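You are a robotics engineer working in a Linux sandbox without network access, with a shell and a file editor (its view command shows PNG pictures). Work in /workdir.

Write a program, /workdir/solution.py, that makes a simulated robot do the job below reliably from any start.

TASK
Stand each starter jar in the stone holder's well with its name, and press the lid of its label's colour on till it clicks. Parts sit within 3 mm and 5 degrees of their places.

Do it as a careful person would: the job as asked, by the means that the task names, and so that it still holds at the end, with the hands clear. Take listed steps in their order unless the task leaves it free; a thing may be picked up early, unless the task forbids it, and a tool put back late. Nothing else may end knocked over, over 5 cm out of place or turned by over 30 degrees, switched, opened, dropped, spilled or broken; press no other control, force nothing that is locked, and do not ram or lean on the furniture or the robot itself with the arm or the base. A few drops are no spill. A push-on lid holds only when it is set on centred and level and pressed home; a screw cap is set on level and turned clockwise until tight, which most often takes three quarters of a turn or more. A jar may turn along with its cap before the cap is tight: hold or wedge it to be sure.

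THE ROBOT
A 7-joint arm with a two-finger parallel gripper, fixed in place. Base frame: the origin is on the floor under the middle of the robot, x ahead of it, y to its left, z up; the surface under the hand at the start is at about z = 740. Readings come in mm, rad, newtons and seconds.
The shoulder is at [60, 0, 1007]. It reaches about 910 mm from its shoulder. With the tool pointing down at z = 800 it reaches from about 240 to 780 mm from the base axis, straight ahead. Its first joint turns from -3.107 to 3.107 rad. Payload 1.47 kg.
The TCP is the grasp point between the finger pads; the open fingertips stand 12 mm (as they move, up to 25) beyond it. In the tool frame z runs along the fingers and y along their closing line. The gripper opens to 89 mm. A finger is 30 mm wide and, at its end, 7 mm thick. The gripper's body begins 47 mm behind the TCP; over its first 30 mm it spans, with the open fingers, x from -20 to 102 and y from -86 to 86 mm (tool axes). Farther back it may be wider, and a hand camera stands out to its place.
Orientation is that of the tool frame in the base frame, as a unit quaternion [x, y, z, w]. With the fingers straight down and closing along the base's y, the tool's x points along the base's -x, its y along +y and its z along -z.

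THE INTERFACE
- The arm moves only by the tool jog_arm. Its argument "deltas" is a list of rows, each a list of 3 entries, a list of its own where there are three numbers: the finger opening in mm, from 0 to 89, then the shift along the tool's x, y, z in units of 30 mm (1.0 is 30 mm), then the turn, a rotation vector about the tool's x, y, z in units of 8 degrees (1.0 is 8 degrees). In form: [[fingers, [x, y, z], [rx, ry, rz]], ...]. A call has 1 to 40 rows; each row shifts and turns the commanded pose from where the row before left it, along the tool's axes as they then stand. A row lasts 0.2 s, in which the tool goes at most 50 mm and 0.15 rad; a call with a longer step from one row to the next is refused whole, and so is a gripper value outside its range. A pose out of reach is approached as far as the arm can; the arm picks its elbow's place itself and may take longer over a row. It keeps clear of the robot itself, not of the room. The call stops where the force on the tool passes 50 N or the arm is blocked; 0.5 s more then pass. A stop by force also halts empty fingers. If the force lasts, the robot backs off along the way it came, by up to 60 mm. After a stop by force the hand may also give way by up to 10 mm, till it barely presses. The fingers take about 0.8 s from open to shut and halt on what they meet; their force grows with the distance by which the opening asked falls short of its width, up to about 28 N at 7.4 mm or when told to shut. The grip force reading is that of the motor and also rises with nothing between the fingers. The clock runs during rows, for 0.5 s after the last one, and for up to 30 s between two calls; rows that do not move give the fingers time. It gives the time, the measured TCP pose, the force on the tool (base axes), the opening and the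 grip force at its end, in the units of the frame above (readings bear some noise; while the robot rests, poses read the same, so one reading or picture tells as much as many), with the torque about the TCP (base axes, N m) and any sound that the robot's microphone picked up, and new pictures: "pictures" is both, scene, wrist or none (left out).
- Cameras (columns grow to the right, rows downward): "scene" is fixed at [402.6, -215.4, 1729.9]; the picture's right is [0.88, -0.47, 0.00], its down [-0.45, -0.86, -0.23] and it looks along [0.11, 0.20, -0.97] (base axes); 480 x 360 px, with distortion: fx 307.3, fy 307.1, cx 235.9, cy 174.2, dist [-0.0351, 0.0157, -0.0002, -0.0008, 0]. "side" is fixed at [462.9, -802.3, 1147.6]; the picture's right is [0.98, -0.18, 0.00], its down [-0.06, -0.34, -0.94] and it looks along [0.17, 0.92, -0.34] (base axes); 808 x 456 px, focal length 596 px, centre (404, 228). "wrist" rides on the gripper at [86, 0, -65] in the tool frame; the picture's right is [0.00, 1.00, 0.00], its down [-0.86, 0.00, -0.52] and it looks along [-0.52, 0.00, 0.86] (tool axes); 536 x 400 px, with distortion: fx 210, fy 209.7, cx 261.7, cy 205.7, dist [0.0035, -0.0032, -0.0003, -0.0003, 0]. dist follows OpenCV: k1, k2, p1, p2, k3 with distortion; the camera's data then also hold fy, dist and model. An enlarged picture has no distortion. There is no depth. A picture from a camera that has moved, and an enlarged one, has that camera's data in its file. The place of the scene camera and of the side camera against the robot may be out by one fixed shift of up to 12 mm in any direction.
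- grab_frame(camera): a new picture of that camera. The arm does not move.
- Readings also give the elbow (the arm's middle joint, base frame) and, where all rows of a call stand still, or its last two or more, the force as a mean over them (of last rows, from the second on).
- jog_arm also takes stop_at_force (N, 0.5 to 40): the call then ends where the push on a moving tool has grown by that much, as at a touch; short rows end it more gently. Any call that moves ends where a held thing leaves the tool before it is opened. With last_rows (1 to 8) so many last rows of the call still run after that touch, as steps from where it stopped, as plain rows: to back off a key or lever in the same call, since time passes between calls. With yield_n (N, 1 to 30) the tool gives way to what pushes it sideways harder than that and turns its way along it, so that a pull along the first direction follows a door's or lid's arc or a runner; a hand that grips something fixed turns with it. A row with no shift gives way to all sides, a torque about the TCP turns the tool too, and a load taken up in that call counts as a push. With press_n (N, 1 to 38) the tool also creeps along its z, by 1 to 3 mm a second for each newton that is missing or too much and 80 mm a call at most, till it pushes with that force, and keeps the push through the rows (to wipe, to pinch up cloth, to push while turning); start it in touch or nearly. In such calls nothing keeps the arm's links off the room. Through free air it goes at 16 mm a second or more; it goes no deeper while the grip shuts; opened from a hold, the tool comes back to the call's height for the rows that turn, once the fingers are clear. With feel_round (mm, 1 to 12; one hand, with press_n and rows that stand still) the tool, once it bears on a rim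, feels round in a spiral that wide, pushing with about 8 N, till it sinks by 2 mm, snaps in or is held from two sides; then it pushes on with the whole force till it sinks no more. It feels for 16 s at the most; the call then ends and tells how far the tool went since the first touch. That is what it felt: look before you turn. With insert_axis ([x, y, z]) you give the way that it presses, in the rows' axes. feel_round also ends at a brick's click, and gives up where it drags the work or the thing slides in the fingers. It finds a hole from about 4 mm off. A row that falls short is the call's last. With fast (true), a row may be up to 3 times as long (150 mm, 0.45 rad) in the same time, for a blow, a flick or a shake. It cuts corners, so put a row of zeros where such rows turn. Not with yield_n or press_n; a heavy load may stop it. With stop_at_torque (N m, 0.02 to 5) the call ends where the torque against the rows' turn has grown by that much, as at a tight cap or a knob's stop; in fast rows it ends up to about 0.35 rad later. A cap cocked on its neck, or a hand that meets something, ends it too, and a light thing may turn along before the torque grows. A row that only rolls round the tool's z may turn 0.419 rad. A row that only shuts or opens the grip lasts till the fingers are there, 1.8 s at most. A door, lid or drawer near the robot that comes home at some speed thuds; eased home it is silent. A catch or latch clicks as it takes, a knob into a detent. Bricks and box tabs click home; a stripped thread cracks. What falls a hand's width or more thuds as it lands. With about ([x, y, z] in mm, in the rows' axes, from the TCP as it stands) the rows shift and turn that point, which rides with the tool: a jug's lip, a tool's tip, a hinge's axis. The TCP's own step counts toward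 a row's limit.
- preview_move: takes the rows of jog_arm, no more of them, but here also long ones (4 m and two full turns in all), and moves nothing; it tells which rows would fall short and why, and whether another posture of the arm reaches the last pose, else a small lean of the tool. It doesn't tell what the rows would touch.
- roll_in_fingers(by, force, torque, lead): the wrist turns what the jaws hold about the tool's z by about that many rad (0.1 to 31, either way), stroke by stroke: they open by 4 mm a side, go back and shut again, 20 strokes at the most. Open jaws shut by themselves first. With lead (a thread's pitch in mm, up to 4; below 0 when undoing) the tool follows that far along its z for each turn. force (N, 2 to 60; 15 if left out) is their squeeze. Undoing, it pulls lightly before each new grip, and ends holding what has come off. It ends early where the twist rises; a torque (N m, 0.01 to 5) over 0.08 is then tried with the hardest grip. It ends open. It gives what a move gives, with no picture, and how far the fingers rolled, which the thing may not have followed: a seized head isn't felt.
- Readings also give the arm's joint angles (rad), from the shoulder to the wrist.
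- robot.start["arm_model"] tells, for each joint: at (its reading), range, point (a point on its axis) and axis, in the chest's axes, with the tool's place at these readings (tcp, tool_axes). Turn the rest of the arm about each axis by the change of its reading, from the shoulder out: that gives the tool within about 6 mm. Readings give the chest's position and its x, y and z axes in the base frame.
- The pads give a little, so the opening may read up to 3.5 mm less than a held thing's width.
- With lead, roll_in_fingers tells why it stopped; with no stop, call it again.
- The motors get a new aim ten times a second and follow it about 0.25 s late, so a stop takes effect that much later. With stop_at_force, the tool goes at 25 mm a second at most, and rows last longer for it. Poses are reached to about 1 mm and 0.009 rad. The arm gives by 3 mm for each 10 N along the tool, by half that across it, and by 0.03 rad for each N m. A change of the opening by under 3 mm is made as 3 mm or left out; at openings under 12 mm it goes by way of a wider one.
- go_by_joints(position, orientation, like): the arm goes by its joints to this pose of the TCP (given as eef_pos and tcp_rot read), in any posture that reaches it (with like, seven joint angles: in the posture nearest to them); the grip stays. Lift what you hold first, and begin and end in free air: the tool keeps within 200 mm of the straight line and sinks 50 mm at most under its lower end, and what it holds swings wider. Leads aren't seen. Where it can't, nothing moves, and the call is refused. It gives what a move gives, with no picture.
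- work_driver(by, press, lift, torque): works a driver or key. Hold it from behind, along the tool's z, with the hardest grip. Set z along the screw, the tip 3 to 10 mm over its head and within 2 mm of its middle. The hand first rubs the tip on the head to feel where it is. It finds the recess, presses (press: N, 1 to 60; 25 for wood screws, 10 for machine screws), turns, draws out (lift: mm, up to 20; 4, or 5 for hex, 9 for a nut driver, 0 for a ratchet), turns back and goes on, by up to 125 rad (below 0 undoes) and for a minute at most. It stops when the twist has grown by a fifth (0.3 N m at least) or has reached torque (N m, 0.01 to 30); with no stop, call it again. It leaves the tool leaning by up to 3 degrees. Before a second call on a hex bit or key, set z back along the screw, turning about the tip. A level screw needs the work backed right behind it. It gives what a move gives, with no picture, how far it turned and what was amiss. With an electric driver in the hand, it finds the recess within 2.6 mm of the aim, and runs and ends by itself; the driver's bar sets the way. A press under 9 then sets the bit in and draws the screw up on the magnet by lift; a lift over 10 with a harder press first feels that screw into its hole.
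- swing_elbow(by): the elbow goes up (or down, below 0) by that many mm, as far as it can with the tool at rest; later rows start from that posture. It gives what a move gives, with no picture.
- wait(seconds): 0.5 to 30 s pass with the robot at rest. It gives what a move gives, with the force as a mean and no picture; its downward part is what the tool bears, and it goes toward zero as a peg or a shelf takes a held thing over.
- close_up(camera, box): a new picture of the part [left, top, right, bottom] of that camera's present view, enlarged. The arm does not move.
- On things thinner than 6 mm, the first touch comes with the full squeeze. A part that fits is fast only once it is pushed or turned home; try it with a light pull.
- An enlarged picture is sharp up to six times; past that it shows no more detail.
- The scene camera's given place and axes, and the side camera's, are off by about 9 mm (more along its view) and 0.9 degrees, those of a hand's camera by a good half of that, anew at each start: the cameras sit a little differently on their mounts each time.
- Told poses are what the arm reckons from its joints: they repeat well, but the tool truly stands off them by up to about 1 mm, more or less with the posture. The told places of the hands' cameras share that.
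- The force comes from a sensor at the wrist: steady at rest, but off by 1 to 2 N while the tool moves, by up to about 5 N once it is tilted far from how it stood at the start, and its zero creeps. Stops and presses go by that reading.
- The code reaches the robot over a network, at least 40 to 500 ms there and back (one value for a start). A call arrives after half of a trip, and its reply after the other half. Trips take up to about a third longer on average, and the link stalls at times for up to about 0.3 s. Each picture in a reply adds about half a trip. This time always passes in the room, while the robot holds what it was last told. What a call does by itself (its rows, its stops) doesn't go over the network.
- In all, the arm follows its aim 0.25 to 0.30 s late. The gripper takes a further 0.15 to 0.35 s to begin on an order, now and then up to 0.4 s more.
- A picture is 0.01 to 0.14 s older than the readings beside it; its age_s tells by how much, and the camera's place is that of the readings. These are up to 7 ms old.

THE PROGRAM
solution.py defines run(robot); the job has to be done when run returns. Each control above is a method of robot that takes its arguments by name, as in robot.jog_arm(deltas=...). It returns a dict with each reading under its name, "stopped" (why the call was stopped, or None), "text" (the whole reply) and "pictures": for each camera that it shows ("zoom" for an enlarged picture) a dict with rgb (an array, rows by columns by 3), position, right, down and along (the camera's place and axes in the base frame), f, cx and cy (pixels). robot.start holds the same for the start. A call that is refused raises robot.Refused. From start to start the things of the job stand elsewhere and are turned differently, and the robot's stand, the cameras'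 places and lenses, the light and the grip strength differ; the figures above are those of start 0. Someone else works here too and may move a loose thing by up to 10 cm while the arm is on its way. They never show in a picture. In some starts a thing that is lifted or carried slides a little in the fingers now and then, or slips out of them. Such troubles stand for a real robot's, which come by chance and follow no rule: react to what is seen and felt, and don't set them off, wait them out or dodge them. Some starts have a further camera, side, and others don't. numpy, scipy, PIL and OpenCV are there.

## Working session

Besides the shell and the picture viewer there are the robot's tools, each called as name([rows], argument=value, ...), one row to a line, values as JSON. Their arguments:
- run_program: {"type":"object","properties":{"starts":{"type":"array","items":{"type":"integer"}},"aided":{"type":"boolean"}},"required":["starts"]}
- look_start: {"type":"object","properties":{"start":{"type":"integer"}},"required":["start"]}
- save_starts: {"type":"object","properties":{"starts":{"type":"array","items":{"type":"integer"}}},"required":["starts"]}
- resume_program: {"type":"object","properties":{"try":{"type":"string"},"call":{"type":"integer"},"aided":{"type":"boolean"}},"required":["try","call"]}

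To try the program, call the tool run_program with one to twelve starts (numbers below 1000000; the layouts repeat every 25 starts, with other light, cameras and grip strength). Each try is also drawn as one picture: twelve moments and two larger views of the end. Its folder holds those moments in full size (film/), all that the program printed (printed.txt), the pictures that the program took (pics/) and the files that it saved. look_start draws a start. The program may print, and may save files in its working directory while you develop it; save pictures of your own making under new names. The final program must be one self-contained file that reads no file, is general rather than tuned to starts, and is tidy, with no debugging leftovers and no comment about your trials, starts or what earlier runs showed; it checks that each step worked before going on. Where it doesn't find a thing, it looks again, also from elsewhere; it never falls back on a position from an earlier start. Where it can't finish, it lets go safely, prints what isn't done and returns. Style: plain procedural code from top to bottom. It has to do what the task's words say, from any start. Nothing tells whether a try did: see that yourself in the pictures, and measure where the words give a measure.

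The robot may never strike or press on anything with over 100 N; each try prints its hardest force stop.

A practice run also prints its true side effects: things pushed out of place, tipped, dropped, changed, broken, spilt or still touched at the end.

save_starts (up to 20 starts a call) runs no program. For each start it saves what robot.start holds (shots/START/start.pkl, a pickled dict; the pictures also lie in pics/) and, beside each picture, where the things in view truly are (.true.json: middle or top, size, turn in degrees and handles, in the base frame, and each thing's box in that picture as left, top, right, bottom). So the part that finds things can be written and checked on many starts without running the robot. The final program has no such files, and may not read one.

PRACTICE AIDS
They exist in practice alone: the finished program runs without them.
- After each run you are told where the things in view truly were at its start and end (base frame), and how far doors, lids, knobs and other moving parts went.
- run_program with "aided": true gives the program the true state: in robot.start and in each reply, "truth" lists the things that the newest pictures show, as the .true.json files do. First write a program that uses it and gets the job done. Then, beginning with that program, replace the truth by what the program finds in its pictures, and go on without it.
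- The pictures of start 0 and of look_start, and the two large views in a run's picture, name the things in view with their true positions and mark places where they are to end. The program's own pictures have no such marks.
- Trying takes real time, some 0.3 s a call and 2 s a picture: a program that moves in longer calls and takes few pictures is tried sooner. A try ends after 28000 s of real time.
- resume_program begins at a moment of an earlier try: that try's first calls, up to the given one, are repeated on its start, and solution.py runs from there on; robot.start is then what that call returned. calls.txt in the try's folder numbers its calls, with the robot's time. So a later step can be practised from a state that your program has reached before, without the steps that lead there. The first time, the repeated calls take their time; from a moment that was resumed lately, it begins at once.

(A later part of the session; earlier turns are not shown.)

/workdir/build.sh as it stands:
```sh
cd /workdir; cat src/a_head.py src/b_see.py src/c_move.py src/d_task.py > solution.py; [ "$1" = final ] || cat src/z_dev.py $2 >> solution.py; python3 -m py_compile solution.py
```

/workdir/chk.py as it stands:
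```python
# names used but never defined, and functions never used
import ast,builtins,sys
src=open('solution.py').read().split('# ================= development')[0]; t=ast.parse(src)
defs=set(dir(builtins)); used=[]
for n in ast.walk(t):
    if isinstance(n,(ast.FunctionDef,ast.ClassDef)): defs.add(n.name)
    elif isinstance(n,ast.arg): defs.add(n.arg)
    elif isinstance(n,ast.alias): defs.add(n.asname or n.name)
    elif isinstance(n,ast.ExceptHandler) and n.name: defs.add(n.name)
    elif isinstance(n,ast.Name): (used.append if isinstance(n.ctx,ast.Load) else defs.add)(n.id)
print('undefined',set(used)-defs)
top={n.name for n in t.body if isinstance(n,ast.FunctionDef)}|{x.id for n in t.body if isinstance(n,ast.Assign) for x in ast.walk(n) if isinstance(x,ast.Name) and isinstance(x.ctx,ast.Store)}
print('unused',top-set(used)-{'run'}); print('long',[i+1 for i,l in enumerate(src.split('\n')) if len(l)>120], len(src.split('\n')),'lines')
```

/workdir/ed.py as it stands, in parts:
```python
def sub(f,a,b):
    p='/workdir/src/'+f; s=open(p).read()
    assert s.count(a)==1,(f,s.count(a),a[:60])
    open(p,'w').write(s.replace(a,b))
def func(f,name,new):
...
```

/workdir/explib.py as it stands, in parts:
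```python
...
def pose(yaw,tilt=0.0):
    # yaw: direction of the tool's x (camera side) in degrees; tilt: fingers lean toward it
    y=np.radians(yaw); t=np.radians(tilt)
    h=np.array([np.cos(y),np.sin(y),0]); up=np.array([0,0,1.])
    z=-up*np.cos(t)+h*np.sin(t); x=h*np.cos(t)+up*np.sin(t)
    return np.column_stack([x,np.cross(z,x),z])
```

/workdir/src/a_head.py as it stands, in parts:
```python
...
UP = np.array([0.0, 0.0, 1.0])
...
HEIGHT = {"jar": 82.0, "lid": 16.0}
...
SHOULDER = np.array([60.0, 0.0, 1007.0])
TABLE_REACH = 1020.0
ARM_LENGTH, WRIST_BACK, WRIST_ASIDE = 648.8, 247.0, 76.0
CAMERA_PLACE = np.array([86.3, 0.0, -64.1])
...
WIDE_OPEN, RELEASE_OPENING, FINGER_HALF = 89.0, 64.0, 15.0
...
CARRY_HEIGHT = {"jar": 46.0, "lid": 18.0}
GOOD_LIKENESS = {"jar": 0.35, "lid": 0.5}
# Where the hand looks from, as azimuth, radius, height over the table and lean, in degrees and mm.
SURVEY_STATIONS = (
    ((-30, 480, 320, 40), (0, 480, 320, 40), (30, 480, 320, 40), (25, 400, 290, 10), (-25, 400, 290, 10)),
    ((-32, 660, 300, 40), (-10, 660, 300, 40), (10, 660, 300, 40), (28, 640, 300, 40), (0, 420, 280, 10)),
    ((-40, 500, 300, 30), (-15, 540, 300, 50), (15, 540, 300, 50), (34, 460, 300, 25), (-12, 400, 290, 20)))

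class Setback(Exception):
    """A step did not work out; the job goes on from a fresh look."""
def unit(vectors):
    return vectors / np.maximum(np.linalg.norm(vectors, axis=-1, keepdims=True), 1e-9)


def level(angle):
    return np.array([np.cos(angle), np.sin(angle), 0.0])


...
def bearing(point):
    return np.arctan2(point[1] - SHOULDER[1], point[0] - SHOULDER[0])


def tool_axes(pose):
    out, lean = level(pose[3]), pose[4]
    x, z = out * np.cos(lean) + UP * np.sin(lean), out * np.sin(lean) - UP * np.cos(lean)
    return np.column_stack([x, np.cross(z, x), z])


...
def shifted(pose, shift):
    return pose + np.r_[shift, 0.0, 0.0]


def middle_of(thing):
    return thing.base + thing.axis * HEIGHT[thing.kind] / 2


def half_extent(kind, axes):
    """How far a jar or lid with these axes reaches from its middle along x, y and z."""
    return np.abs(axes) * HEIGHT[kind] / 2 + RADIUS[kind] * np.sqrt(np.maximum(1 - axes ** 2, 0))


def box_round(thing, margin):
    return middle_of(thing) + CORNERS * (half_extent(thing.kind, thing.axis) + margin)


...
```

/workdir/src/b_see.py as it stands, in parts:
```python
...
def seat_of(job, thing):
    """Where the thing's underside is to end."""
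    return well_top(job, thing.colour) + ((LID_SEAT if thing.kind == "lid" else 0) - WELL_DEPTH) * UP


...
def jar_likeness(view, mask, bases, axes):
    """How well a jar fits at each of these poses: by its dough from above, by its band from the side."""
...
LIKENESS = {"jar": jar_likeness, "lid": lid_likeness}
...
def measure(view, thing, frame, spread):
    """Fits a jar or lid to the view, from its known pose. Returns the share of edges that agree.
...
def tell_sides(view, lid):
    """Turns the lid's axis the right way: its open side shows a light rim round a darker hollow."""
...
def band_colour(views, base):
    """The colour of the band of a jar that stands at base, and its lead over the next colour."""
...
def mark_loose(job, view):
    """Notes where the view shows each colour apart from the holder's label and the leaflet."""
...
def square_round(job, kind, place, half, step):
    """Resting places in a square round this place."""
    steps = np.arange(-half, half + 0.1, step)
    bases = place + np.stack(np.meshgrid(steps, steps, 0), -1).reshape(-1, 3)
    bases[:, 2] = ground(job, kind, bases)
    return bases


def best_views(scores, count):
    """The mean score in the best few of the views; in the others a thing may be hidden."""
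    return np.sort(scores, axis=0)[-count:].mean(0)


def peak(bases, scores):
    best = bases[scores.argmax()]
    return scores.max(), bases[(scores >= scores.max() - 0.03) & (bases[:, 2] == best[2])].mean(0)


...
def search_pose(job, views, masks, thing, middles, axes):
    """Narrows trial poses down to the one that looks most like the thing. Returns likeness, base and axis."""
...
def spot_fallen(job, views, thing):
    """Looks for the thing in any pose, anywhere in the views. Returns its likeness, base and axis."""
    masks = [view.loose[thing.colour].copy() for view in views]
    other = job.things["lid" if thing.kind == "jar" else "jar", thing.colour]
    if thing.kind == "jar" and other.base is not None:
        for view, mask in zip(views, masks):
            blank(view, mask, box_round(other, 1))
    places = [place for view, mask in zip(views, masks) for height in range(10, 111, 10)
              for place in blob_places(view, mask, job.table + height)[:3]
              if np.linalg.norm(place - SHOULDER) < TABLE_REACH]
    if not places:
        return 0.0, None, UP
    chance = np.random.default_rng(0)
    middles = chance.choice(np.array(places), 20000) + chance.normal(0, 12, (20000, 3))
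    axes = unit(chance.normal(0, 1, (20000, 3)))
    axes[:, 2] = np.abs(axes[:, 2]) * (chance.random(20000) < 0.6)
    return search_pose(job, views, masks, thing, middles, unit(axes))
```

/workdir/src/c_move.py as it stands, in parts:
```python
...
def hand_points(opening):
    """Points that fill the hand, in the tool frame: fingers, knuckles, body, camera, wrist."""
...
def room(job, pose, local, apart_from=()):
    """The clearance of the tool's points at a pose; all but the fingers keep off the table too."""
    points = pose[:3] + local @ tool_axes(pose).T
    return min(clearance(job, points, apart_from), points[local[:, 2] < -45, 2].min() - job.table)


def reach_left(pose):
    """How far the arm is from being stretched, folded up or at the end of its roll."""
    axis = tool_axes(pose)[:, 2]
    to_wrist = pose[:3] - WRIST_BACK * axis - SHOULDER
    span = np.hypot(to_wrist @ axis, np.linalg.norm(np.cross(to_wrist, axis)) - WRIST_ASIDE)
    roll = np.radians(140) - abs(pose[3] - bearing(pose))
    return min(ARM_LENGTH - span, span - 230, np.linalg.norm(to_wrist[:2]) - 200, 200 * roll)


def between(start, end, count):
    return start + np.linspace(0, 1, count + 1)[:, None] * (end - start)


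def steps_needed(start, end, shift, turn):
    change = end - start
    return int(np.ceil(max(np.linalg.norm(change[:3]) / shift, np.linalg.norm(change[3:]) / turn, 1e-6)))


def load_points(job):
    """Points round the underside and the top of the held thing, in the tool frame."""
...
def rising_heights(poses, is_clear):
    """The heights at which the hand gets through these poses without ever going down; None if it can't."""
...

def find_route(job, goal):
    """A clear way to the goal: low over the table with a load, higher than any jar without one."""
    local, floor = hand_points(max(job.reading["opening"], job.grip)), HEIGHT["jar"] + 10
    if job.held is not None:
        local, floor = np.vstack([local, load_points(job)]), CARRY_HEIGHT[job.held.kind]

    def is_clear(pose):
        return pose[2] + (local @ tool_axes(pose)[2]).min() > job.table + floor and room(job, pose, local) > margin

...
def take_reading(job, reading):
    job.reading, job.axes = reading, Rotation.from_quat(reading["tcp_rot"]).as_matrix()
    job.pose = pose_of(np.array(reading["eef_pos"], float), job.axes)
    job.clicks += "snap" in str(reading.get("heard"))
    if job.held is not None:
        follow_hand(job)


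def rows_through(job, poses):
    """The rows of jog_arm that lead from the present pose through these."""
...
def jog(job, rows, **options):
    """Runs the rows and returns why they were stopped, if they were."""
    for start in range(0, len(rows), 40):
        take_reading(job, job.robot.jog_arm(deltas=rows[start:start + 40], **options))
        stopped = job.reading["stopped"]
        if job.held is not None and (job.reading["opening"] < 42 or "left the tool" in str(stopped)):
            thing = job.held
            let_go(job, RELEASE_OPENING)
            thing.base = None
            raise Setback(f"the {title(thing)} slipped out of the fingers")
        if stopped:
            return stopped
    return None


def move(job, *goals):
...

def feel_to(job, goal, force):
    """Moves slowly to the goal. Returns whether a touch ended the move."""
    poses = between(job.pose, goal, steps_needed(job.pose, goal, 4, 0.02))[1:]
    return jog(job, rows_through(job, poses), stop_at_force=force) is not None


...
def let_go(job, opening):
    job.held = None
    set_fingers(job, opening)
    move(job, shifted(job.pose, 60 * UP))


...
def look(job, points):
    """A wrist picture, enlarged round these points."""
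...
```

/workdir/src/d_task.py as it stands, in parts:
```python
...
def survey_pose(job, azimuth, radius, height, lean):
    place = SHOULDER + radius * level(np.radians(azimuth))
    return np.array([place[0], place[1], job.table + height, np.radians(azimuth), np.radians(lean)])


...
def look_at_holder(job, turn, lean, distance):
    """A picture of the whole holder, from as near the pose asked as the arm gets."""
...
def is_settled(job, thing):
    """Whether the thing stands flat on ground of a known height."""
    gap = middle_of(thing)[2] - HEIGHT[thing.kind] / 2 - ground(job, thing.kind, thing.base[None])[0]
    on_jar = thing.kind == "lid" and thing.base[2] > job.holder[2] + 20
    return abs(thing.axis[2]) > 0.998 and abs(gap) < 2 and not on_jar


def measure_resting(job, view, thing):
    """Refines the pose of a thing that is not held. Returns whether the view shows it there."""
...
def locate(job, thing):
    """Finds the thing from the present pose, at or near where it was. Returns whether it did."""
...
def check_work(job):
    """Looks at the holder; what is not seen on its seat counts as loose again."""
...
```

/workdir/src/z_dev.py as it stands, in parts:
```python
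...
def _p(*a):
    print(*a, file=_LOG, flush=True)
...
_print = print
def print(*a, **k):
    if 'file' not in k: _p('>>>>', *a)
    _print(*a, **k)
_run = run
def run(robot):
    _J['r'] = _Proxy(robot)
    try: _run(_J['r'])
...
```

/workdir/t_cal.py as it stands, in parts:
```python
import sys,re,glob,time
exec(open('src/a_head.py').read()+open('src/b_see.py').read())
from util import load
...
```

```bash
cd /workdir && cat src/d_task.py
```

```text
# ---------------------------------------------------------------- finding things

def survey_pose(job, azimuth, radius, height, lean):
    place = SHOULDER + radius * level(np.radians(azimuth))
    return np.array([place[0], place[1], job.table + height, np.radians(azimuth), np.radians(lean)])


def survey_views(job, attempt):
    """Pictures of the whole table; later attempts look from other places and more closely."""
    size, views = np.array(job.lens["rgb"].shape[1::-1]), []
    for station in SURVEY_STATIONS[attempt]:
        if job.holder is None:
            move(job, survey_pose(job, *station))
        else:
            travel(job, survey_pose(job, *station))
        views.append(make_view(job, job.robot.grab_frame(camera="wrist")["pictures"]["wrist"]))
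        for corner in itertools.product((0, 0.45), (0, 0.3)) if attempt else ():
            views.append(enlarge(job, (*size * corner, *size * np.add(corner, 0.55))))
    return views


def look_at_holder(job, turn, lean, distance):
    """A picture of the whole holder, from as near the pose asked as the arm gets."""
    pose = np.r_[0, 0, 0, bearing(job.holder) + turn, lean]
    pose[:3] = job.holder[:3] - tool_axes(pose) @ (CAMERA_PLACE + distance * CAMERA_AXES[:, 2])
    easy = SHOULDER + 480 * level(bearing(job.holder))
    while np.linalg.norm(easy - pose[:3]) > 15:
        if reach_left(pose) > 15 and room(job, pose, hand_points(WIDE_OPEN)) > 30:
            break
        pose = shifted(pose, 15 * unit(easy - pose[:3]))
    travel(job, pose)
    corners = holder_corners(job.holder)
    return look(job, np.vstack([corners, corners + 70 * UP]))


def find_holder(job, views):
    """Measures the holder, and on it the camera's mount, unless it is known and has stayed in place."""
    holder, slots = spot_holder(views, job.table + HOLDER_SIZE[2])
    if holder is None:
        return
    if job.calibrated and np.linalg.norm(label_middles(holder) - label_middles(job.holder), axis=1).max() < 12:
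        return
    job.holder, job.slots = holder, slots
    balance_colours(job, views)
    calibrate(job, views)
    job.leaflet = spot_leaflet(job, views)
    views += [look_at_holder(job, *side) for side in ((-1.5, 0.0, 290), (0.0, 0.45, 250), (1.5, 0.0, 290))]
    job.calibrated = calibrate(job, views) > 0.25
    for thing in job.things.values():
        if thing.placed:
            thing.base = seat_of(job, thing)


def find_parts(job, views):
    """Updates the poses of the loose jars and lids that the views show."""
    jars = spot_jars(job, views)
    for thing in job.things.values():
        if thing.placed:
            continue
        if thing.kind == "lid":
            score, base, axis = spot_lid(job, views, thing.colour)
        else:
            score, base, axis = float(thing.colour in jars), jars.get(thing.colour), UP
        if score < 0.85 and thing.base is None:
            fallen = spot_fallen(job, views, thing)
            if fallen[0] > score + 0.05:
                score, base, axis = fallen
        if score > (0.8 if thing.base is not None else GOOD_LIKENESS[thing.kind]):
            thing.base, thing.axis = base, axis


def survey(job):
    """Looks over the table until the holder, the leaflet and the parts that are missing are found."""
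    job.grip = WIDE_OPEN
    for attempt in range(len(SURVEY_STATIONS)):
        views = survey_views(job, attempt)
        find_holder(job, views)
        if job.calibrated:
            leaflet = spot_leaflet(job, views)
            job.leaflet = job.leaflet if leaflet is None else leaflet
            for view in views:
                mark_loose(job, view)
            job.table_views = views
            find_parts(job, views)
            if job.leaflet is not None and all(t.base is not None or t.given_up for t in job.things.values()):
                break
    if not job.calibrated:
        raise Setback("the holder can't be made out")
    job.in_doubt = False


def is_settled(job, thing):
    """Whether the thing stands flat on ground of a known height."""
    gap = middle_of(thing)[2] - HEIGHT[thing.kind] / 2 - ground(job, thing.kind, thing.base[None])[0]
    on_jar = thing.kind == "lid" and thing.base[2] > job.holder[2] + 20
    return abs(thing.axis[2]) > 0.998 and abs(gap) < 2 and not on_jar


def measure_resting(job, view, thing):
    """Refines the pose of a thing that is not held. Returns whether the view shows it there."""
    if is_settled(job, thing):
        return measure(view, thing, np.eye(3), [3, 3, 0.4, 1e-4, 1e-4, 1e-4]) > 0
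    if thing.kind == "lid" or thing.axis[2] > 0.85:
        return measure(view, thing, np.eye(3), [4, 4, 4, 0.1, 0.1, 0.1]) > 0
    return jar_likeness(view, view.masks[thing.colour], thing.base, thing.axis) > 0.2


def locate(job, thing):
    """Finds the thing from the present pose, at or near where it was. Returns whether it did."""
    view = look(job, box_round(thing, 22))
    mask = view.masks[thing.colour]
    if is_settled(job, thing):
        bases = square_round(job, thing.kind, thing.base, 16, 1)
        score, thing.base = peak(bases, LIKENESS[thing.kind](view, mask, bases, UP))
        thing.axis = UP
    else:
        score, thing.base, thing.axis = search_pose(job, [view], [mask], thing, middle_of(thing)[None], thing.axis[None])
    if score < GOOD_LIKENESS[thing.kind] or not measure_resting(job, view, thing):
        return False
    if thing.kind == "lid":
        tell_sides(view, thing)
    elif is_settled(job, thing):
        thing.dough_doubt = min(thing.dough_doubt, 0.5)
        mark_loose(job, view)
        colour, lead = band_colour([view], thing.base)
        return colour == thing.colour or lead < 0.3
    return True


def measure_held(job):
    """Measures how the held part lies in the fingers, in which it may have slid or tipped.

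    Returns the picture, which also shows what is under the part, or None if the part can't be made out.
    """
    thing = job.held
    view = look(job, np.vstack([box_round(thing, 12), np.r_[thing.base[:2], job.holder[2]] + CORNERS * [75, 75, 0]]))
    spread = [3, 2, 3, 0.004, 0.06, 1e-4]
    if measure(view, thing, view.tool, spread) < 0.7:
        steps = np.array(list(itertools.product(np.arange(-18, 19, 2.0), np.arange(-14, 27, 2.0),
                                                np.radians(np.arange(-30, 31, 5.0)))))
        turns = Rotation.from_rotvec(steps[:, 2:] * view.tool[:, 1])
        bases = view.tcp + turns.apply(thing.base - view.tcp) + steps[:, :2] @ view.tool[:, ::2].T
        axes = turns.apply(thing.axis)
        scores = LIKENESS[thing.kind](view, view.masks[thing.colour], bases, axes)
        best = np.argmax(scores - 0.004 * np.linalg.norm(steps * [1, 1, 50], axis=1))
        thing.base, thing.axis = bases[best], axes[best]
        if not measure(view, thing, view.tool, spread):
            follow_hand(job)
            return None
    thing.base_in_hand, thing.axis_in_hand = (thing.base - view.tcp) @ view.tool, thing.axis @ view.tool
    return view


# ---------------------------------------------------------------- choosing poses

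def upright_lean(axis_in_hand):
    """The lean of the hand at which a thing that lies so in the fingers is upright."""
    return np.arctan2(axis_in_hand[0], -axis_in_hand[2])


def resting_pitch(lean, slack=1e-3):
    """The most upright pitch at which a thing of this upright lean can be set down."""
    return next(pitch for pitch in (0, np.pi / 2, -np.pi / 2, np.pi)
                if LEAST_LEAN - slack <= wrapped(lean - pitch) <= MOST_LEAN + slack)


def grasp_pose(job, kind, base, axis, heading, lean):
    """The hand's pose that has a jar or lid of this pose between the finger pads."""
    pose = np.r_[base + JAR_GRASP_HEIGHT * axis, heading, lean]
    tool, tip = tool_axes(pose), tip_length(2 * RADIUS[kind])
    if kind == "lid":
        face = axis if axis @ tool[:, 2] < 0 else -axis
        slope = upright_lean(face @ tool)
        nip = np.array([-13 * np.clip(slope / np.radians(40), -1, 1), 0.0, tip])
        depth = 2.5 + (FINGER_HALF - abs(nip[0])) * abs(np.sin(slope))
        pose[:3] = base + axis * HEIGHT["lid"] / 2 + face * (depth - HEIGHT["lid"] / 2) - tool @ nip
    pose[2] = max(pose[2], job.table + 2.5 + tip * np.cos(lean) + FINGER_HALF * abs(np.sin(lean)))
    return pose


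def worth_of(job, pose, opening, rise, apart_from):
    """How good a pose is, in mm, for its room, its reach and its roll; below 0 it won't do."""
    reach = min(reach_left(pose), reach_left(shifted(pose, rise * UP)))
    if reach < 4:
        return -np.inf
    gap = room(job, pose, hand_points(opening), apart_from)
    return min(gap, 6 + (gap - 6) / 2, 14) + min(reach, 14) / 4 - 4.5 - abs(pose[3] - bearing(pose))


def headings_for(base, axis):
    if abs(axis[2]) > 0.975:
        return bearing(base) + np.radians(np.arange(-120, 121, 10))
    return [bearing(base) + wrapped(np.arctan2(axis[1], axis[0]) + back - bearing(base)) for back in (0, np.pi)]


def best_seating(job, thing, lean):
    """The worth and the heading of the best pose of this lean for holding the thing at its seat."""
    seat, pair = seat_of(job, thing), (thing, job.things["jar", thing.colour])
    return max((worth_of(job, grasp_pose(job, thing.kind, seat, UP, heading, lean), RELEASE_OPENING, 60, pair), heading)
               for heading in headings_for(seat, UP))


def choose_grasp(job, thing, base, axis):
    """The grasp that gets the thing furthest. Returns its rank, pose and opening, or None.

    Rank 0 goes straight to the seat; 1 to 3 let the thing be set down upright, on its side or upside down.
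    """
    seating = {step: best_seating(job, thing, np.radians(5 * step))[0] for step in range(5)}
    ranks = [[], [], [], []]
    for heading, lean in itertools.product(headings_for(base, axis), np.linspace(LEAST_LEAN, MOST_LEAN, 20)):
        pose = grasp_pose(job, thing.kind, base, axis, heading, lean)
        upright = upright_lean(axis @ tool_axes(pose))
        ease = seating.get(round(np.degrees(upright) / 5), -1)
        if ease > 0:
            ranks[0].append((pose, ease))
        ranks[1 + round(abs(resting_pitch(upright)) / (np.pi / 2))].append((pose, 0))
    for rank, poses in enumerate(ranks):
        options = [(worth + ease - 14 * abs(pose[4]) + opening / 4, pose, opening)
                   for (pose, ease), opening in itertools.product(poses, (78.0, 66.0))
                   if (worth := worth_of(job, pose, opening, 100, [thing])) > 0]
        if options:
            return rank, *max(options, key=lambda option: option[0])[1:]
    return None


def pose_for_held(job, base, heading):
    """The hand's pose that has the held thing upright with its underside at base."""
    pose = np.r_[base, heading, upright_lean(job.held.axis_in_hand)]
    return shifted(pose, -tool_axes(pose) @ job.held.base_in_hand)


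def resting_pose(job, spot, heading):
    """The hand's pose that has the held thing resting on the spot, as upright as it can be."""
    lean = upright_lean(job.held.axis_in_hand)
    pose = np.r_[spot, heading, np.clip(wrapped(lean - resting_pitch(lean, 0.14)), LEAST_LEAN, MOST_LEAN)]
    points = load_points(job) @ tool_axes(pose).T
    return shifted(pose, -np.r_[points[:, :2].mean(0), points[:, 2].min()])


def free_spot(job):
    """A bare spot of the table and a heading for setting the held thing down, so that it is easy to take again."""
    thing, options = job.held, []
    wanted = round(abs(resting_pitch(upright_lean(thing.axis_in_hand), 0.14)) / (np.pi / 2))
    ring = np.array([60 * level(angle) for angle in np.radians(np.arange(0, 360, 30))])
    spots = [np.r_[(SHOULDER + radius * level(azimuth))[:2], job.table]
             for radius in range(380, 661, 35) for azimuth in np.radians(np.arange(-50, 36, 4))]
    for spot in sorted(spots, key=lambda place: np.linalg.norm(place - thing.base)):
        bare = sum(sample(view, view.masks["wood"], spot + ring) for view in job.table_views)
        if bare.min() == 0 or clearance(job, spot[None] + 8 * UP) < 80:
            continue
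        for heading in bearing(spot) + np.radians([0, 20, -20, 45, -45, 70, -70]):
            pose = resting_pose(job, spot, heading)
            if worth_of(job, pose, 78.0, 100, [thing]) > 4:
                tool = tool_axes(pose)
                grasp = choose_grasp(job, thing, pose[:3] + tool @ thing.base_in_hand, tool @ thing.axis_in_hand)
                options.append((4 if grasp is None else grasp[0], len(options), spot, heading))
                break
        if options and (options[-1][0] <= wanted or len(options) > 15):
            break
    if not options:
        raise Setback("there is no free spot on the table")
    return min(options)[2:]


# ---------------------------------------------------------------- taking and setting down

def look_pose(job, grasp):
    """A pose straight over the grasp, with the fingers clear of everything."""
    pose = shifted(grasp, 80 * UP)
    while room(job, pose, hand_points(job.grip)) < 17 and pose[2] < grasp[2] + 160:
        pose = shifted(pose, 10 * UP)
    return pose


def look_over(job, thing):
    """Moves over the thing and measures it there. Returns the rank and the pose of the grasp for it."""
    for _ in range(4):
        grasp = choose_grasp(job, thing, thing.base, thing.axis)
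        if grasp is None:
            raise Setback(f"there is no room to take the {title(thing)}")
        rank, pose, job.grip = grasp
        middle, axis = middle_of(thing), thing.axis
        travel(job, look_pose(job, pose))
        if not locate(job, thing):
            thing.base = None
            raise Setback(f"the {title(thing)} is not where it was")
        if np.linalg.norm(middle_of(thing) - middle) < 7 and thing.axis @ axis > 0.99:
            return rank, grasp_pose(job, thing.kind, thing.base, thing.axis, *pose[3:])
    raise Setback(f"the pictures of the {title(thing)} do not agree")


def pick_up(job, thing, grasp):
    """Takes the thing and lifts it a little. Returns the weight that this has added to the hand."""
    middle = middle_of(thing)
    move(job, np.r_[grasp[:2], job.pose[2], grasp[3:]])
    if feel_to(job, grasp, 5):
        move(job, shifted(job.pose, UP))
    view = look(job, box_round(thing, 10))
    if job.pose[2] > grasp[2] + 5 or not measure_resting(job, view, thing) or np.linalg.norm(middle_of(thing) - middle) > 5:
        let_go(job, job.grip)
        raise Setback(f"the fingers did not get round the {title(thing)}")
    opening, tare = job.grip, borne_weight(job)
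    set_fingers(job, 0)
    if abs(job.reading["opening"] - 2 * RADIUS[thing.kind]) > 4:
        let_go(job, opening)
        raise Setback(f"the fingers did not close on the {title(thing)}")
    job.held = thing
    thing.base_in_hand = (thing.base - view.tcp) @ view.tool * [1, 0, 1]
    thing.axis_in_hand = unit(thing.axis @ view.tool * [1, 0, 1])
    move(job, shifted(job.pose, 10 * UP))
    return borne_weight(job) - tare


def set_down(job):
    """Puts the held thing on a free spot of the table."""
    thing = job.held
    spot, heading = free_spot(job)
    travel(job, resting_pose(job, spot + (CARRY_HEIGHT[thing.kind] + 2) * UP, heading))
    if thing.kind == "lid" or thing.axis @ job.axes[:, 2] < -0.4:
        measure_held(job)
    move(job, resting_pose(job, spot + 15 * UP, heading))
    if not feel_to(job, shifted(job.pose, -35 * UP), 3):
        raise Setback(f"the {title(thing)} did not meet the table")
    axis = UP * np.sign(thing.axis[2]) if abs(thing.axis[2]) > 0.7 else unit(thing.axis * [1, 1, 0])
    middle = np.r_[middle_of(thing)[:2], job.table + half_extent(thing.kind, axis)[2]]
    thing.base, thing.axis = middle - axis * HEIGHT[thing.kind] / 2, axis
    let_go(job, 78)


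# ---------------------------------------------------------------- seating jars and lids

def look_at_held(job):
    view = measure_held(job)
    if view is None:
        raise Setback(f"the {title(job.held)} can't be made out in the fingers")
    return view


def line_up(job, target):
    """Brings the held thing upright with its underside at the target. Returns the miss that is left."""
    thing = job.held
    for step in range(6):
        error = target - thing.base
        pitch = np.arcsin(thing.axis @ level(job.pose[3]))
        if step == 5 or np.linalg.norm(error[:2]) < 0.6 and abs(error[2]) < 2 and abs(pitch) < np.radians(1.2):
            return error * [1, 1, 0]
        move(job, shifted(job.pose, error) if abs(pitch) < np.radians(0.8) else pose_for_held(job, target, job.pose[3]))
        look_at_held(job)


def carry_over(job, rim):
    """Carries the held thing to a little over the middle of the rim that it is to enter."""
    lean = upright_lean(job.held.axis_in_hand)
    worth, heading = best_seating(job, job.held, lean)
    if worth < -1 or not -0.2 < lean < 0.45:
        raise Setback(f"the {title(job.held)} can't reach its seat as it is held")
    travel(job, pose_for_held(job, rim + 18 * UP, heading))


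def measure_rim(job, view):
    """The middle of the rim, of a well or of a jar, that the held thing is to enter."""
    holder, jar = measure_holder(job, view), job.things["jar", job.held.colour]
    if holder is not None:
        well = on_holder(holder, [slot_x(job.slots.index(jar.colour)), WELL_OFFSET, 0])
        if jar is job.held:
            return well
        jar.base = well - WELL_DEPTH * UP
    if jar is not job.held and (measure(view, jar, np.eye(3), [1, 1, 0.4, 1e-4, 1e-4, 1e-4]) or holder is not None):
        return jar.base + HEIGHT["jar"] * UP
    job.calibrated = False
    raise Setback("the holder is not where it was")


def lower_into(job, rim, depth):
    """Lowers the held thing through the rim until it rests on its seat, this far below."""
    thing = job.held
    for _ in range(5):
        carry_over(job, rim)
        rim = measure_rim(job, look_at_held(job))
        error = line_up(job, rim + 4 * UP)
        touched = feel_to(job, shifted(job.pose, error - (depth + 12) * UP), 4)
        if touched and thing.base[2] < rim[2] - depth + 6:
            return
    raise Setback(f"the {title(thing)} does not go onto its seat")


def press_down(job, force):
    stand_still(job, 8, press_n=force, insert_axis=(job.axes.T @ -UP).tolist())


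def press_on_top(job, lid):
    """Presses on the middle of the lid with the shut fingers."""
    corner = job.axes @ [-FINGER_HALF * np.clip(job.pose[4] / 0.05, -1, 1), 0, tip_length(0)]
    set_fingers(job, 0)
    move(job, np.r_[lid.base + (HEIGHT["lid"] + 14) * UP - corner, job.pose[3:]])
    if feel_to(job, shifted(job.pose, -20 * UP), 4):
        press_down(job, 36)
    move(job, shifted(job.pose, 40 * UP))
    set_fingers(job, RELEASE_OPENING)


def is_seated(job, thing):
    return np.linalg.norm(thing.base - seat_of(job, thing)) < 3.5 and thing.axis[2] > np.cos(np.radians(5))


def release_on_seat(job):
    thing = job.held
    thing.base, thing.axis = np.r_[thing.base[:2], seat_of(job, thing)[2]], UP
    let_go(job, RELEASE_OPENING)


def confirm_seated(job, thing):
    if not (locate(job, thing) and is_seated(job, thing)):
        thing.base = None
        raise Setback(f"the {title(thing)} has not stayed on its seat")
    thing.placed = True


def seat_jar(job, jar):
    lower_into(job, well_top(job, jar.colour), WELL_DEPTH)
    release_on_seat(job)
    confirm_seated(job, jar)


def seat_lid(job, lid):
    clicks = job.clicks
    lower_into(job, job.things["jar", lid.colour].base + HEIGHT["jar"] * UP, HEIGHT["jar"] - LID_SEAT)
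    press_down(job, 25)
    release_on_seat(job)
    if job.clicks == clicks:
        press_on_top(job, lid)
    if job.clicks == clicks:
        raise Setback(f"the {title(lid)} did not click")
    confirm_seated(job, lid)


# ---------------------------------------------------------------- the job

def advance(job, thing):
    """Takes the thing to its seat or, if it lies badly, to where it is easier to take."""
    rank, grasp = look_over(job, thing)
    seated = is_seated(job, thing)
    if seated and thing.kind == "jar":
        thing.placed = True
        return
    weight = pick_up(job, thing, grasp)
    if seated and weight > JAR_WEIGHT / 2 + LID_WEIGHT:
        feel_to(job, shifted(job.pose, -20 * UP), 4)
        release_on_seat(job)
        confirm_seated(job, thing)
    elif rank > 0:
        set_down(job)
    elif thing.kind == "jar":
        seat_jar(job, thing)
    else:
        seat_lid(job, thing)


def finish(job, thing):
    """Works on the thing until it is in its place, with a fresh look after each setback."""
    for _ in range(12):
        try:
            if job.held is not None:
                set_down(job)
            if job.in_doubt or thing.base is None:
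                survey(job)
            if thing.base is None:
                break
            advance(job, thing)
        except (Setback, job.robot.Refused) as trouble:
            print(f"Looking again: {trouble}.")
            job.in_doubt = True
        if thing.placed:
            return
    thing.given_up = True


def check_work(job):
    """Looks at the holder; what is not seen on its seat counts as loose again."""
    job.grip = WIDE_OPEN
    unseen = [thing for thing in job.things.values() if thing.placed]
    for side in ((0.0, 0.45, 280), (-1.2, 0.1, 300), (1.2, 0.1, 300)):
        view = look_at_holder(job, *side)
        shown = [thing for thing in unseen
                 if LIKENESS[thing.kind](view, view.masks[thing.colour], thing.base, UP) > GOOD_LIKENESS[thing.kind]]
        lidded = [thing.colour for thing in shown if thing.kind == "lid"]
        unseen = [t for t in unseen if t.colour not in lidded and not any(t is other for other in shown)]
        if not unseen:
            return
    for thing in unseen:
        thing.placed, thing.base = False, None


def withdraw(job):
    """Lowers what is still held onto whatever is under it, and takes the hand away."""
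    if job.held is not None:
        feel_to(job, np.r_[job.pose[:2], job.table, job.pose[3:]], 3)
        let_go(job, 78)
    move(job, np.r_[job.pose[:2], max(job.pose[2], job.table + 220), job.pose[3:]], survey_pose(job, 0, 420, 300, 10))


def run(robot):
    job = SimpleNamespace(robot=robot, lens=robot.start["pictures"]["wrist"], mount=np.zeros(6), gains=np.ones(3),
                          calibrated=False, in_doubt=True, table=740.0, holder=None, slots=COLOURS, leaflet=None,
                          grip=WIDE_OPEN, held=None, clicks=0)
    job.things = {(kind, colour): SimpleNamespace(kind=kind, colour=colour, base=None, axis=UP, placed=False,
                                                  given_up=False, dough=DOUGH_HEIGHT, dough_doubt=4.0)
                  for kind in ("lid", "jar") for colour in COLOURS}
    take_reading(job, robot.start)
    try:
        first = survey_pose(job, *SURVEY_STATIONS[0][0])
        take_reading(job, robot.go_by_joints(position=first[:3].tolist(), like=[first[3], -0.4, 0, 2.4, 0, 0.5, 0],
                                             orientation=Rotation.from_matrix(tool_axes(first)).as_quat().tolist()))
        for _ in range(3):
            for kind, colour in itertools.product(("jar", "lid"), COLOURS):
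                thing = job.things[kind, colour]
                if not thing.placed and not thing.given_up and (kind == "jar" or job.things["jar", colour].placed):
                    finish(job, thing)
            if not job.calibrated or job.held is not None:
                break
            done = sum(thing.placed for thing in job.things.values())
            check_work(job)
            if done == sum(thing.placed for thing in job.things.values()):
                break
    except (Setback, robot.Refused) as trouble:
        print(f"Stopping: {trouble}.")
    try:
        withdraw(job)
    except (Setback, robot.Refused) as trouble:
        print(f"The hand could not be taken away: {trouble}.")
    undone = [title(thing) for thing in job.things.values() if not thing.placed]
    print("Not in place: " + ", ".join(undone) + "." if undone else "All jars stand in their wells with their lids on.")
```

```bash
cd /workdir && cat ed.py && cat > p1.py <<'EOF'
from ed import *
sub('src/a_head.py', 'ARM_LENGTH, WRIST_BACK, WRIST_ASIDE = 648.8, 247.0, 76.0',
    'UPPER_ARM, FOREARM, FOREARM_SKEW = 297.7, 351.2, np.radians(12.75)\nWRIST_BACK, WRIST_ASIDE = 247.0, 76.0')
func('src/c_move.py', 'reach_left', '''def reach_left(pose):
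    """How far the arm is from being stretched, folded up, at the end of its roll or bent back at the wrist."""
    axis = tool_axes(pose)[:, 2]
    to_hand = pose[:3] - WRIST_BACK * axis - SHOULDER
    to_wrist = to_hand - WRIST_ASIDE * unit(to_hand - (to_hand @ axis) * axis)
    span, out = np.linalg.norm(to_wrist), unit(to_wrist * [1, 1, 0])
    fold = np.arccos(np.clip((FOREARM ** 2 + span ** 2 - UPPER_ARM ** 2) / (2 * FOREARM * span), -1, 1))
    slope = np.arcsin(to_wrist[2] / span) - fold - FOREARM_SKEW
    bend = axis @ (out * np.sin(slope) - UP * np.cos(slope)) + 0.3 * abs(axis @ np.cross(UP, out))
    roll = np.radians(140) - abs(pose[3] - bearing(pose))
    return min(UPPER_ARM + FOREARM - span, span - 230, np.linalg.norm(to_hand[:2]) - 200, 200 * roll, 100 * bend)
''')
func('src/c_move.py', 'find_route', '''def corners_of(poses):
    """The poses at which a way changes its direction."""
    poses = poses[np.r_[True, np.abs(np.diff(poses, axis=0)).max(1) > 1e-6]]
    return poses[1:-1][np.abs(np.diff(unit(np.diff(poses, axis=0)), axis=0)).sum(1) > 1e-6]


def find_route(job, goal):
    """A clear way to the goal: low over the table with a load, higher than any jar without one."""
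    local, floor = hand_points(max(job.reading["opening"], job.grip)), HEIGHT["jar"] + 10
    if job.held is not None:
        local, floor = np.vstack([local, load_points(job)]), CARRY_HEIGHT[job.held.kind]

    def is_clear(pose):
        return pose[2] + (local @ tool_axes(pose)[2]).min() > job.table + floor and room(job, pose, local) > margin

    middle = (job.pose + goal) / 2
    aside = np.cross(unit((goal - job.pose)[:3] * [1, 1, 0]), UP)
    swerves = [size * aside for size in (0, 60, -60, 120, -120)] + [size * level(bearing(middle)) for size in (-130, 90)]
    for margin in (16.0, 8.0):
        routes = []
        for swerve in swerves:
            corner = shifted(middle, swerve)
            legs = [between(a, b, steps_needed(a, b, 15, 0.1)) for a, b in ((job.pose, corner), (corner, goal))]
            poses = np.vstack([legs[0], legs[1][1:]])
            there, back = rising_heights(poses, is_clear), rising_heights(poses[::-1], is_clear)
            if there is None or back is None:
                continue
            heights = np.minimum(there, back[::-1])
            stairs = np.r_[job.pose[2], np.repeat(np.maximum(heights[:-1], heights[1:]), 2), goal[2]]
            route = np.repeat(poses, 2, axis=0)
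            route[:, 2] = np.maximum(stairs, route[:, 2]) if job.held is None else stairs
            if min(reach_left(pose) for pose in route) > min(0, reach_left(job.pose) - 2):
                routes.append(((heights - job.table).sum() + np.linalg.norm(swerve), route))
        if routes:
            return [*corners_of(min(routes, key=lambda option: option[0])[1]), goal]
    raise Setback("there is no clear way for the hand")
''')
sub('src/c_move.py', '''    if stopped:
        raise Setback(f"the hand was stopped on its way ({stopped})")
''', '''    if stopped:
        raise Setback(f"the hand was stopped on its way ({stopped})")
    if np.abs((job.pose - goals[-1]) * [1, 1, 1, 100, 100]).max() > 8:
        raise Setback("the arm fell short of its goal")
''')
EOF
python3 p1.py && grep -n "ARM_LENGTH" src/*.py; grep -h "out of reach" runs/0*/dev.txt | cut -c1-260 | head -20
```

```text
def sub(f,a,b):
    p='/workdir/src/'+f; s=open(p).read()
    assert s.count(a)==1,(f,s.count(a),a[:60])
    open(p,'w').write(s.replace(a,b))
def func(f,name,new):
    import re
    p='/workdir/src/'+f; s=open(p).read()
    m=re.search(r'^def '+name+r'\(.*?(?=^\S|\Z)',s[:],re.S|re.M)
    i=s.index('def '+name+'('); rest=re.search(r'\n\n\n(?=\S)|\Z',s[i:])
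    j=i+rest.start()
    tail=s[j:]
    if not new.strip(): tail=tail.lstrip('\n')
    open(p,'w').write(s[:i]+new.strip('\n')+(tail if tail or not new.strip() else '\n'))
#142 t252.3 jog20 p[622.1, -17.9, 925.2] F[-0.7, 0.3, 0.2] w77.7 q[-0.3  1.2  1.3  0.7  2.1 -1.6 -3.1] out of reach, approached as far as the arm can: row 15 (row 15: joint 6, 7 at its end (1 is at the shoulder); short by 15.0 mm and 0.035 rad)
#154 t276.8 jog20 p[623.3, -18.0, 924.4] F[-0.9, 0.1, 0.1] w77.7 q[-0.3  1.2  1.3  0.7  2.  -1.6 -3.1] out of reach, approached as far as the arm can: row 15 (row 15: joint 6, 7 at its end (1 is at the shoulder); short by 15.0 mm and 0.035 rad)
#166 t302.0 jog20 p[623.2, -17.8, 925.4] F[-0.7, 0.2, 0.4] w77.7 q[-0.2  1.2  1.1  0.5  2.1 -1.7 -2.2] out of reach, approached as far as the arm can: row 15 (row 15: joint 6 at its end (1 is at the shoulder); short by 15.0 mm and 0.017 rad)
#178 t326.6 jog20 p[622.8, -19.4, 925.7] F[-0.8, 0.2, 0.5] w77.7 q[-0.3  1.2  1.3  0.7  2.  -1.6 -3.1] out of reach, approached as far as the arm can: row 15 (row 15: joint 6, 7 at its end (1 is at the shoulder); short by 16.0 mm and 0.052 rad)
#180 t327.8 jog9 p[624.1, -17.5, 924.9] F[-0.8, 0.3, 0.3] w77.7 q[-0.3  1.2  1.3  0.7  2.  -1.6 -3.1] out of reach, approached as far as the arm can: row 1 (row 1: joint 6, 7 at its end (1 is at the shoulder); short by 10.0 mm and 0.035 rad)
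#182 t329.4 jog10 p[628.4, -14.1, 917.8] F[-0.7, 0.4, 0.4] w77.7 q[-0.3  1.2  1.3  0.6  2.  -1.6 -3.1] out of reach, approached as far as the arm can: row 2 (row 2: joint 6, 7 at its end (1 is at the shoulder); short by 7.0 mm and 0.017 rad)
#184 t330.7 jog11 p[629.3, -12.3, 917.5] F[-1.0, 0.5, 0.5] w77.7 q[-0.2  1.2  1.3  0.5  2.  -1.6 -3.1] out of reach, approached as far as the arm can: row 1 (row 1: joint 6, 7 at its end (1 is at the shoulder); short by 6.0 mm and 0.017 rad)
#186 t331.6 jog8 p[631.0, -11.0, 917.1] F[-0.9, 0.2, 0.5] w77.7 q[-0.2  1.2  1.3  0.5  2.  -1.6 -3.1] out of reach, approached as far as the arm can: row 1 (row 1: joint 6, 7 at its end (1 is at the shoulder); short by 6.0 mm and 0.017 rad)
#187 t332.6 jog36 stop5 p[632.0, -8.9, 915.3] F[-1.0, 0.4, 0.3] w77.7 q[-0.2  1.2  1.3  0.5  2.  -1.6 -3.1] out of reach, approached as far as the arm can: row 2 (row 2: joint 6, 7 at its end (1 is at the shoulder); short by 5.0 mm and 0.017 rad)
#190 t334.7 jog4 p[630.4, -8.3, 925.1] F[-0.7, 0.3, 0.2] w77.7 q[-0.2  1.2  1.3  0.5  2.  -1.7 -3.1] out of reach, approached as far as the arm can: row 2 (row 2: joint 6, 7 at its end (1 is at the shoulder); short by 20.0 mm and 0.0 rad)
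#201 t358.8 jog20 p[623.8, -17.8, 925.4] F[-1.1, 0.3, 0.2] w77.7 q[-0.3  1.2  1.3  0.7  2.  -1.6 -3.1] out of reach, approached as far as the arm can: row 15 (row 15: joint 6, 7 at its end (1 is at the shoulder); short by 15.0 mm and 0.035 rad)
#203 t360.0 jog9 p[625.6, -17.1, 925.4] F[-1.2, 0.3, 0.2] w77.7 q[-0.3  1.2  1.3  0.6  2.  -1.6 -3.1] out of reach, approached as far as the arm can: row 1 (row 1: joint 6, 7 at its end (1 is at the shoulder); short by 10.0 mm and 0.035 rad)
#205 t361.0 jog6 p[626.7, -15.4, 925.5] F[-1.1, 0.3, 0.4] w77.7 q[-0.3  1.2  1.3  0.6  2.  -1.6 -3.1] out of reach, approached as far as the arm can: row 1 (row 1: joint 6, 7 at its end (1 is at the shoulder); short by 10.0 mm and 0.035 rad)
#206 t362.2 jog39 stop5 p[630.0, -11.2, 920.3] F[-1.1, 0.3, 0.4] w77.7 q[-0.2  1.2  1.3  0.5  2.  -1.7 -3.1] out of reach, approached as far as the arm can: row 3 (row 3: joint 6, 7 at its end (1 is at the shoulder); short by 6.0 mm and 0.017 rad)
#209 t364.2 jog4 p[628.2, -10.9, 930.2] F[-1.0, 0.2, 0.2] w77.7 q[-0.3  1.2  1.3  0.6  2.  -1.7 -3.1] out of reach, approached as far as the arm can: row 2 (row 2: joint 6, 7 at its end (1 is at the shoulder); short by 20.0 mm and 0.0 rad)
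#220 t388.8 jog20 p[623.4, -19.0, 924.8] F[-1.1, 0.7, 0.6] w77.7 q[-0.3  1.2  1.3  0.6  2.  -1.6 -3.1] out of reach, approached as far as the arm can: row 15 (row 15: joint 6, 7 at its end (1 is at the shoulder); short by 15.0 mm and 0.035 rad)
#222 t390.0 jog9 p[624.6, -17.4, 924.9] F[-1.2, 0.2, 0.5] w77.7 q[-0.3  1.2  1.3  0.6  2.  -1.7 -3.1] out of reach, approached as far as the arm can: row 1 (row 1: joint 6, 7 at its end (1 is at the shoulder); short by 10.0 mm and 0.017 rad)
#224 t390.9 jog6 p[626.0, -15.6, 924.4] F[-1.1, 0.2, 0.5] w77.7 q[-0.3  1.2  1.3  0.6  1.9 -1.7 -3.1] out of reach, approached as far as the arm can: row 1 (row 1: joint 6, 7 at its end (1 is at the shoulder); short by 10.0 mm and 0.017 rad)
#225 t392.1 jog39 stop5 p[629.6, -11.5, 919.8] F[-1.1, 0.2, 0.5] w77.7 q[-0.3  1.2  1.3  0.6  1.9 -1.7 -3.1] out of reach, approached as far as the arm can: row 3 (row 3: joint 6, 7 at its end (1 is at the shoulder); short by 6.0 mm and 0.017 rad)
#228 t394.2 jog4 p[627.6, -11.3, 929.7] F[-1.2, 0.2, 0.3] w77.7 q[-0.2  1.2  1.3  0.5  2.  -1.7 -3.1] out of reach, approached as far as the arm can: row 2 (row 2: joint 6, 7 at its end (1 is at the shoulder); short by 20.0 mm and 0.0 rad)Traceback (most recent call last):
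  File "/workdir/p1.py", line 2, in <module>
    sub('src/a_head.py', 'ARM_LENGTH, WRIST_BACK, WRIST_ASIDE = 648.8, 247.0, 76.0',
    ~~~^^^^^^^^^^^^^^^^^^^^^^^^^^^^^^^^^^^^^^^^^^^^^^^^^^^^^^^^^^^^^^^^^^^^^^^^^^^^^
        'UPPER_ARM, FOREARM, FOREARM_SKEW = 297.7, 351.2, np.radians(12.75)\nWRIST_BACK, WRIST_ASIDE = 247.0, 76.0')
        ^^^^^^^^^^^^^^^^^^^^^^^^^^^^^^^^^^^^^^^^^^^^^^^^^^^^^^^^^^^^^^^^^^^^^^^^^^^^^^^^^^^^^^^^^^^^^^^^^^^^^^^^^^^^
  File "/workdir/ed.py", line 2, in sub
    p='/workdir/src/'+f; s=open(p).read()
                           ~~~~^^^
FileNotFoundError: [Errno 2] No such file or directory: '/workdir/src/src/a_head.py'
```

```bash
cd /workdir && sed -i "s#'src/#'#g" p1.py && python3 p1.py && cat > p2.py <<'EOF'
from ed import *
sub('c_move.py', '''            thing = job.held
            let_go(job, RELEASE_OPENING)
            thing.base = None
''', '''            thing = job.held
            thing.base = None
            let_go(job, RELEASE_OPENING)
''')
sub('c_move.py', '''def feel_to(job, goal, force):''', '''def take_posture(job, pose):
    """Goes to a pose high over the table by the joints, with the elbow up and the wrist bent down."""
    orientation = Rotation.from_matrix(tool_axes(pose)).as_quat().tolist()
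    take_reading(job, job.robot.go_by_joints(position=pose[:3].tolist(), orientation=orientation,
                                             like=[bearing(pose), -0.4, 0, 2.2, 0, 0.7, 0]))


def feel_to(job, goal, force):''')
sub('d_task.py', '''    job.grip = WIDE_OPEN
    for attempt in range(len(SURVEY_STATIONS)):
''', '''    job.grip = WIDE_OPEN
    if abs(job.reading["joint angles"][4]) > 1.9:
        jog(job, rows_through(job, between(job.pose, np.r_[job.pose[:2], job.table + 330, job.pose[3:]], 12)[1:]))
        take_posture(job, survey_pose(job, *REST_STATION))
    for attempt in range(len(SURVEY_STATIONS)):
''')
sub('a_head.py', '''SURVEY_STATIONS = (''', '''REST_STATION = (0, 420, 340, 10)
SURVEY_STATIONS = (''')
sub('d_task.py', 'survey_pose(job, 0, 420, 300, 10))', 'survey_pose(job, *REST_STATION))')
sub('d_task.py', '''        first = survey_pose(job, *SURVEY_STATIONS[0][0])
        take_reading(job, robot.go_by_joints(position=first[:3].tolist(), like=[first[3], -0.4, 0, 2.4, 0, 0.5, 0],
                                             orientation=Rotation.from_matrix(tool_axes(first)).as_quat().tolist()))
''', '''        take_posture(job, survey_pose(job, *SURVEY_STATIONS[0][0]))
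''')
func('b_see.py', 'search_pose', '''def search_pose(job, views, masks, thing, middles, axes, loyalty):
    """Narrows trial poses down to the one that looks most like the thing. Returns likeness, base and axis.

    Poses far from the table count less, and by loyalty so do those that are tipped from the first trial.
    """
    chance, first = np.random.default_rng(0), axes[0]
    for spread in (8, 5, 3.5, 2.5, 1.5, 1, 0.5):
        bases = middles - axes * HEIGHT[thing.kind] / 2
        scores = best_views([LIKENESS[thing.kind](view, mask, bases, axes) for view, mask in zip(views, masks)], 3)
        rise = middles[:, 2] - half_extent(thing.kind, axes)[:, 2] - job.table
        doubt = np.maximum(0.001 * rise, -0.03 * rise) + loyalty * np.linalg.norm(axes - first, axis=1)
        order = np.argsort(doubt - scores)
        found = scores[order[0]], bases[order[0]], axes[order[0]]
        picks = np.resize(order[:50], 1500)
        middles = middles[picks] + chance.normal(0, spread, (1500, 3))
        axes = unit(axes[picks] + chance.normal(0, spread / 30, (1500, 3)))
    return found
''')
sub('b_see.py', 'middles, unit(axes))', 'middles, unit(axes), 0.0)')
func('d_task.py', 'measure_resting', '''def measure_resting(job, view, thing):
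    """Refines the pose of a thing that is not held. Returns how well the view shows it there, or 0."""
    if is_settled(job, thing):
        return measure(view, thing, np.eye(3), [3, 3, 0.4, 1e-4, 1e-4, 1e-4])
    if thing.kind == "lid" or thing.axis[2] > 0.85:
        return measure(view, thing, np.eye(3), [4, 4, 4, 0.1, 0.1, 0.1])
    return 0.5 * (jar_likeness(view, view.masks[thing.colour], thing.base, thing.axis) > 0.2)
''')
func('d_task.py', 'locate', '''def locate(job, thing):
    """Finds the thing from the present pose, at or near where it was. Returns whether it did."""
    view = look(job, box_round(thing, 22))
    mask, likeness = view.masks[thing.colour], LIKENESS[thing.kind]
    if is_settled(job, thing):
        bases = square_round(job, thing.kind, thing.base, 16, 1)
        thing.base, thing.axis = peak(bases, likeness(view, mask, bases, UP))[1], UP
    elif measure_resting(job, view, thing) < 0.7:
        _, thing.base, thing.axis = search_pose(job, [view], [mask], thing, middle_of(thing)[None], thing.axis[None], 0.3)
    if likeness(view, mask, thing.base, thing.axis) < GOOD_LIKENESS[thing.kind] or not measure_resting(job, view, thing):
        return False
    if thing.kind == "lid":
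        tell_sides(view, thing)
    elif is_settled(job, thing):
        thing.dough_doubt = min(thing.dough_doubt, 0.5)
        mark_loose(job, view)
        colour, lead = band_colour([view], thing.base)
        return colour == thing.colour or lead < 0.3
    return True
''')
func('d_task.py', 'check_work', '''def check_work(job):
    """Looks at the holder; what is not seen on its seat counts as loose again."""
    job.grip = WIDE_OPEN
    unseen = {key for key, thing in job.things.items() if thing.placed}
    for side in ((0.0, 0.45, 280), (-1.2, 0.1, 300), (1.2, 0.1, 300)):
        view = look_at_holder(job, *side)
        for (kind, colour), thing in job.things.items():
            if LIKENESS[kind](view, view.masks[colour], seat_of(job, thing), UP) > GOOD_LIKENESS[kind]:
                unseen -= {(kind, colour), ("jar", colour)}
        if not unseen:
            return
    for key in unseen:
        job.things[key].placed, job.things[key].base = False, None
''')
sub('z_dev.py', '''    if 'file' not in k: _p('>>>>', *a)
''', '''    if 'file' not in k: _p('>>>>', *a)
    if 'file' not in k and str(a[0]).startswith('Looking again'):
        _J['again'] = _J.get('again', 0) + 1
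        if _J['again'] > _J.get('limit', 5): _print(*a); raise RuntimeError('dev guard')
''')
EOF
python3 p2.py && sh build.sh dev && python3 chk.py; cat > t_reach.py <<'EOF'
import re,glob,numpy as np, importlib.util,os
os.chdir('/tmp')
spec=importlib.util.spec_from_file_location('s','/workdir/solution.py'); S=importlib.util.module_from_spec(spec); spec.loader.exec_module(S)
from types import SimpleNamespace
job=SimpleNamespace(table=740.)
for grp in S.SURVEY_STATIONS+((S.REST_STATION,),):
    print([round(S.reach_left(S.survey_pose(job,*s)),1) for s in grp])
for r in (350,450,550,650,750,850):
    print(r,[round(S.reach_left(np.array([r,0,760,0,np.radians(l)]))) for l in range(-30,61,10)],[round(S.reach_left(np.array([r,0,760,1.2,np.radians(l)]))) for l in range(-30,61,10)])
EOF
python3 t_reach.py
```

```text
undefined set()
unused set()
long [427, 437, 499, 738, 988, 989, 1170] 1403 lines
[np.float64(36.8), np.float64(36.8), np.float64(36.8), np.float64(87.6), np.float64(87.6)]
[np.float64(34.2), np.float64(34.2), np.float64(34.2), np.float64(32.4), np.float64(85.6)]
[np.float64(54.2), np.float64(-1.0), np.float64(-1.0), np.float64(65.9), np.float64(75.5)]
[np.float64(93.2)]
350 [84, 72, 28, -16, -57, -90, -107, -101, -99, -124] [52, 26, 2, -16, -28, -34, -33, -24, -9, 11]
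450 [92, 80, 63, 41, 15, -17, -50, -79, -96, -82] [79, 68, 55, 41, 38, 36, 36, 39, 43, 48]
550 [98, 89, 74, 54, 28, -2, -33, -62, -84, -96] [87, 78, 66, 54, 50, 47, 45, 44, 44, 45]
650 [1, 46, 87, 68, 44, 16, -14, -44, -68, -86] [77, 90, 80, 68, 65, 61, 57, 54, 50, 47]
750 [-99, -54, -9, 35, 64, 37, 7, -23, -49, -70] [-21, -1, 18, 35, 49, 60, 68, 68, 61, 54]
850 [-199, -154, -109, -65, -24, 13, 36, 5, -23, -47] [-120, -100, -82, -65, -51, -39, -31, -26, -24, -26]
```

```bash
cd /workdir && sed -i 's/(-15, 540, 300, 50), (15, 540, 300, 50)/(-15, 580, 310, 47), (15, 580, 310, 47)/' src/a_head.py && sh build.sh dev && python3 t_reach.py | head -3
```

```text
[np.float64(36.8), np.float64(36.8), np.float64(36.8), np.float64(87.6), np.float64(87.6)]
[np.float64(34.2), np.float64(34.2), np.float64(34.2), np.float64(32.4), np.float64(85.6)]
[np.float64(54.2), np.float64(11.5), np.float64(11.5), np.float64(65.9), np.float64(75.5)]
```

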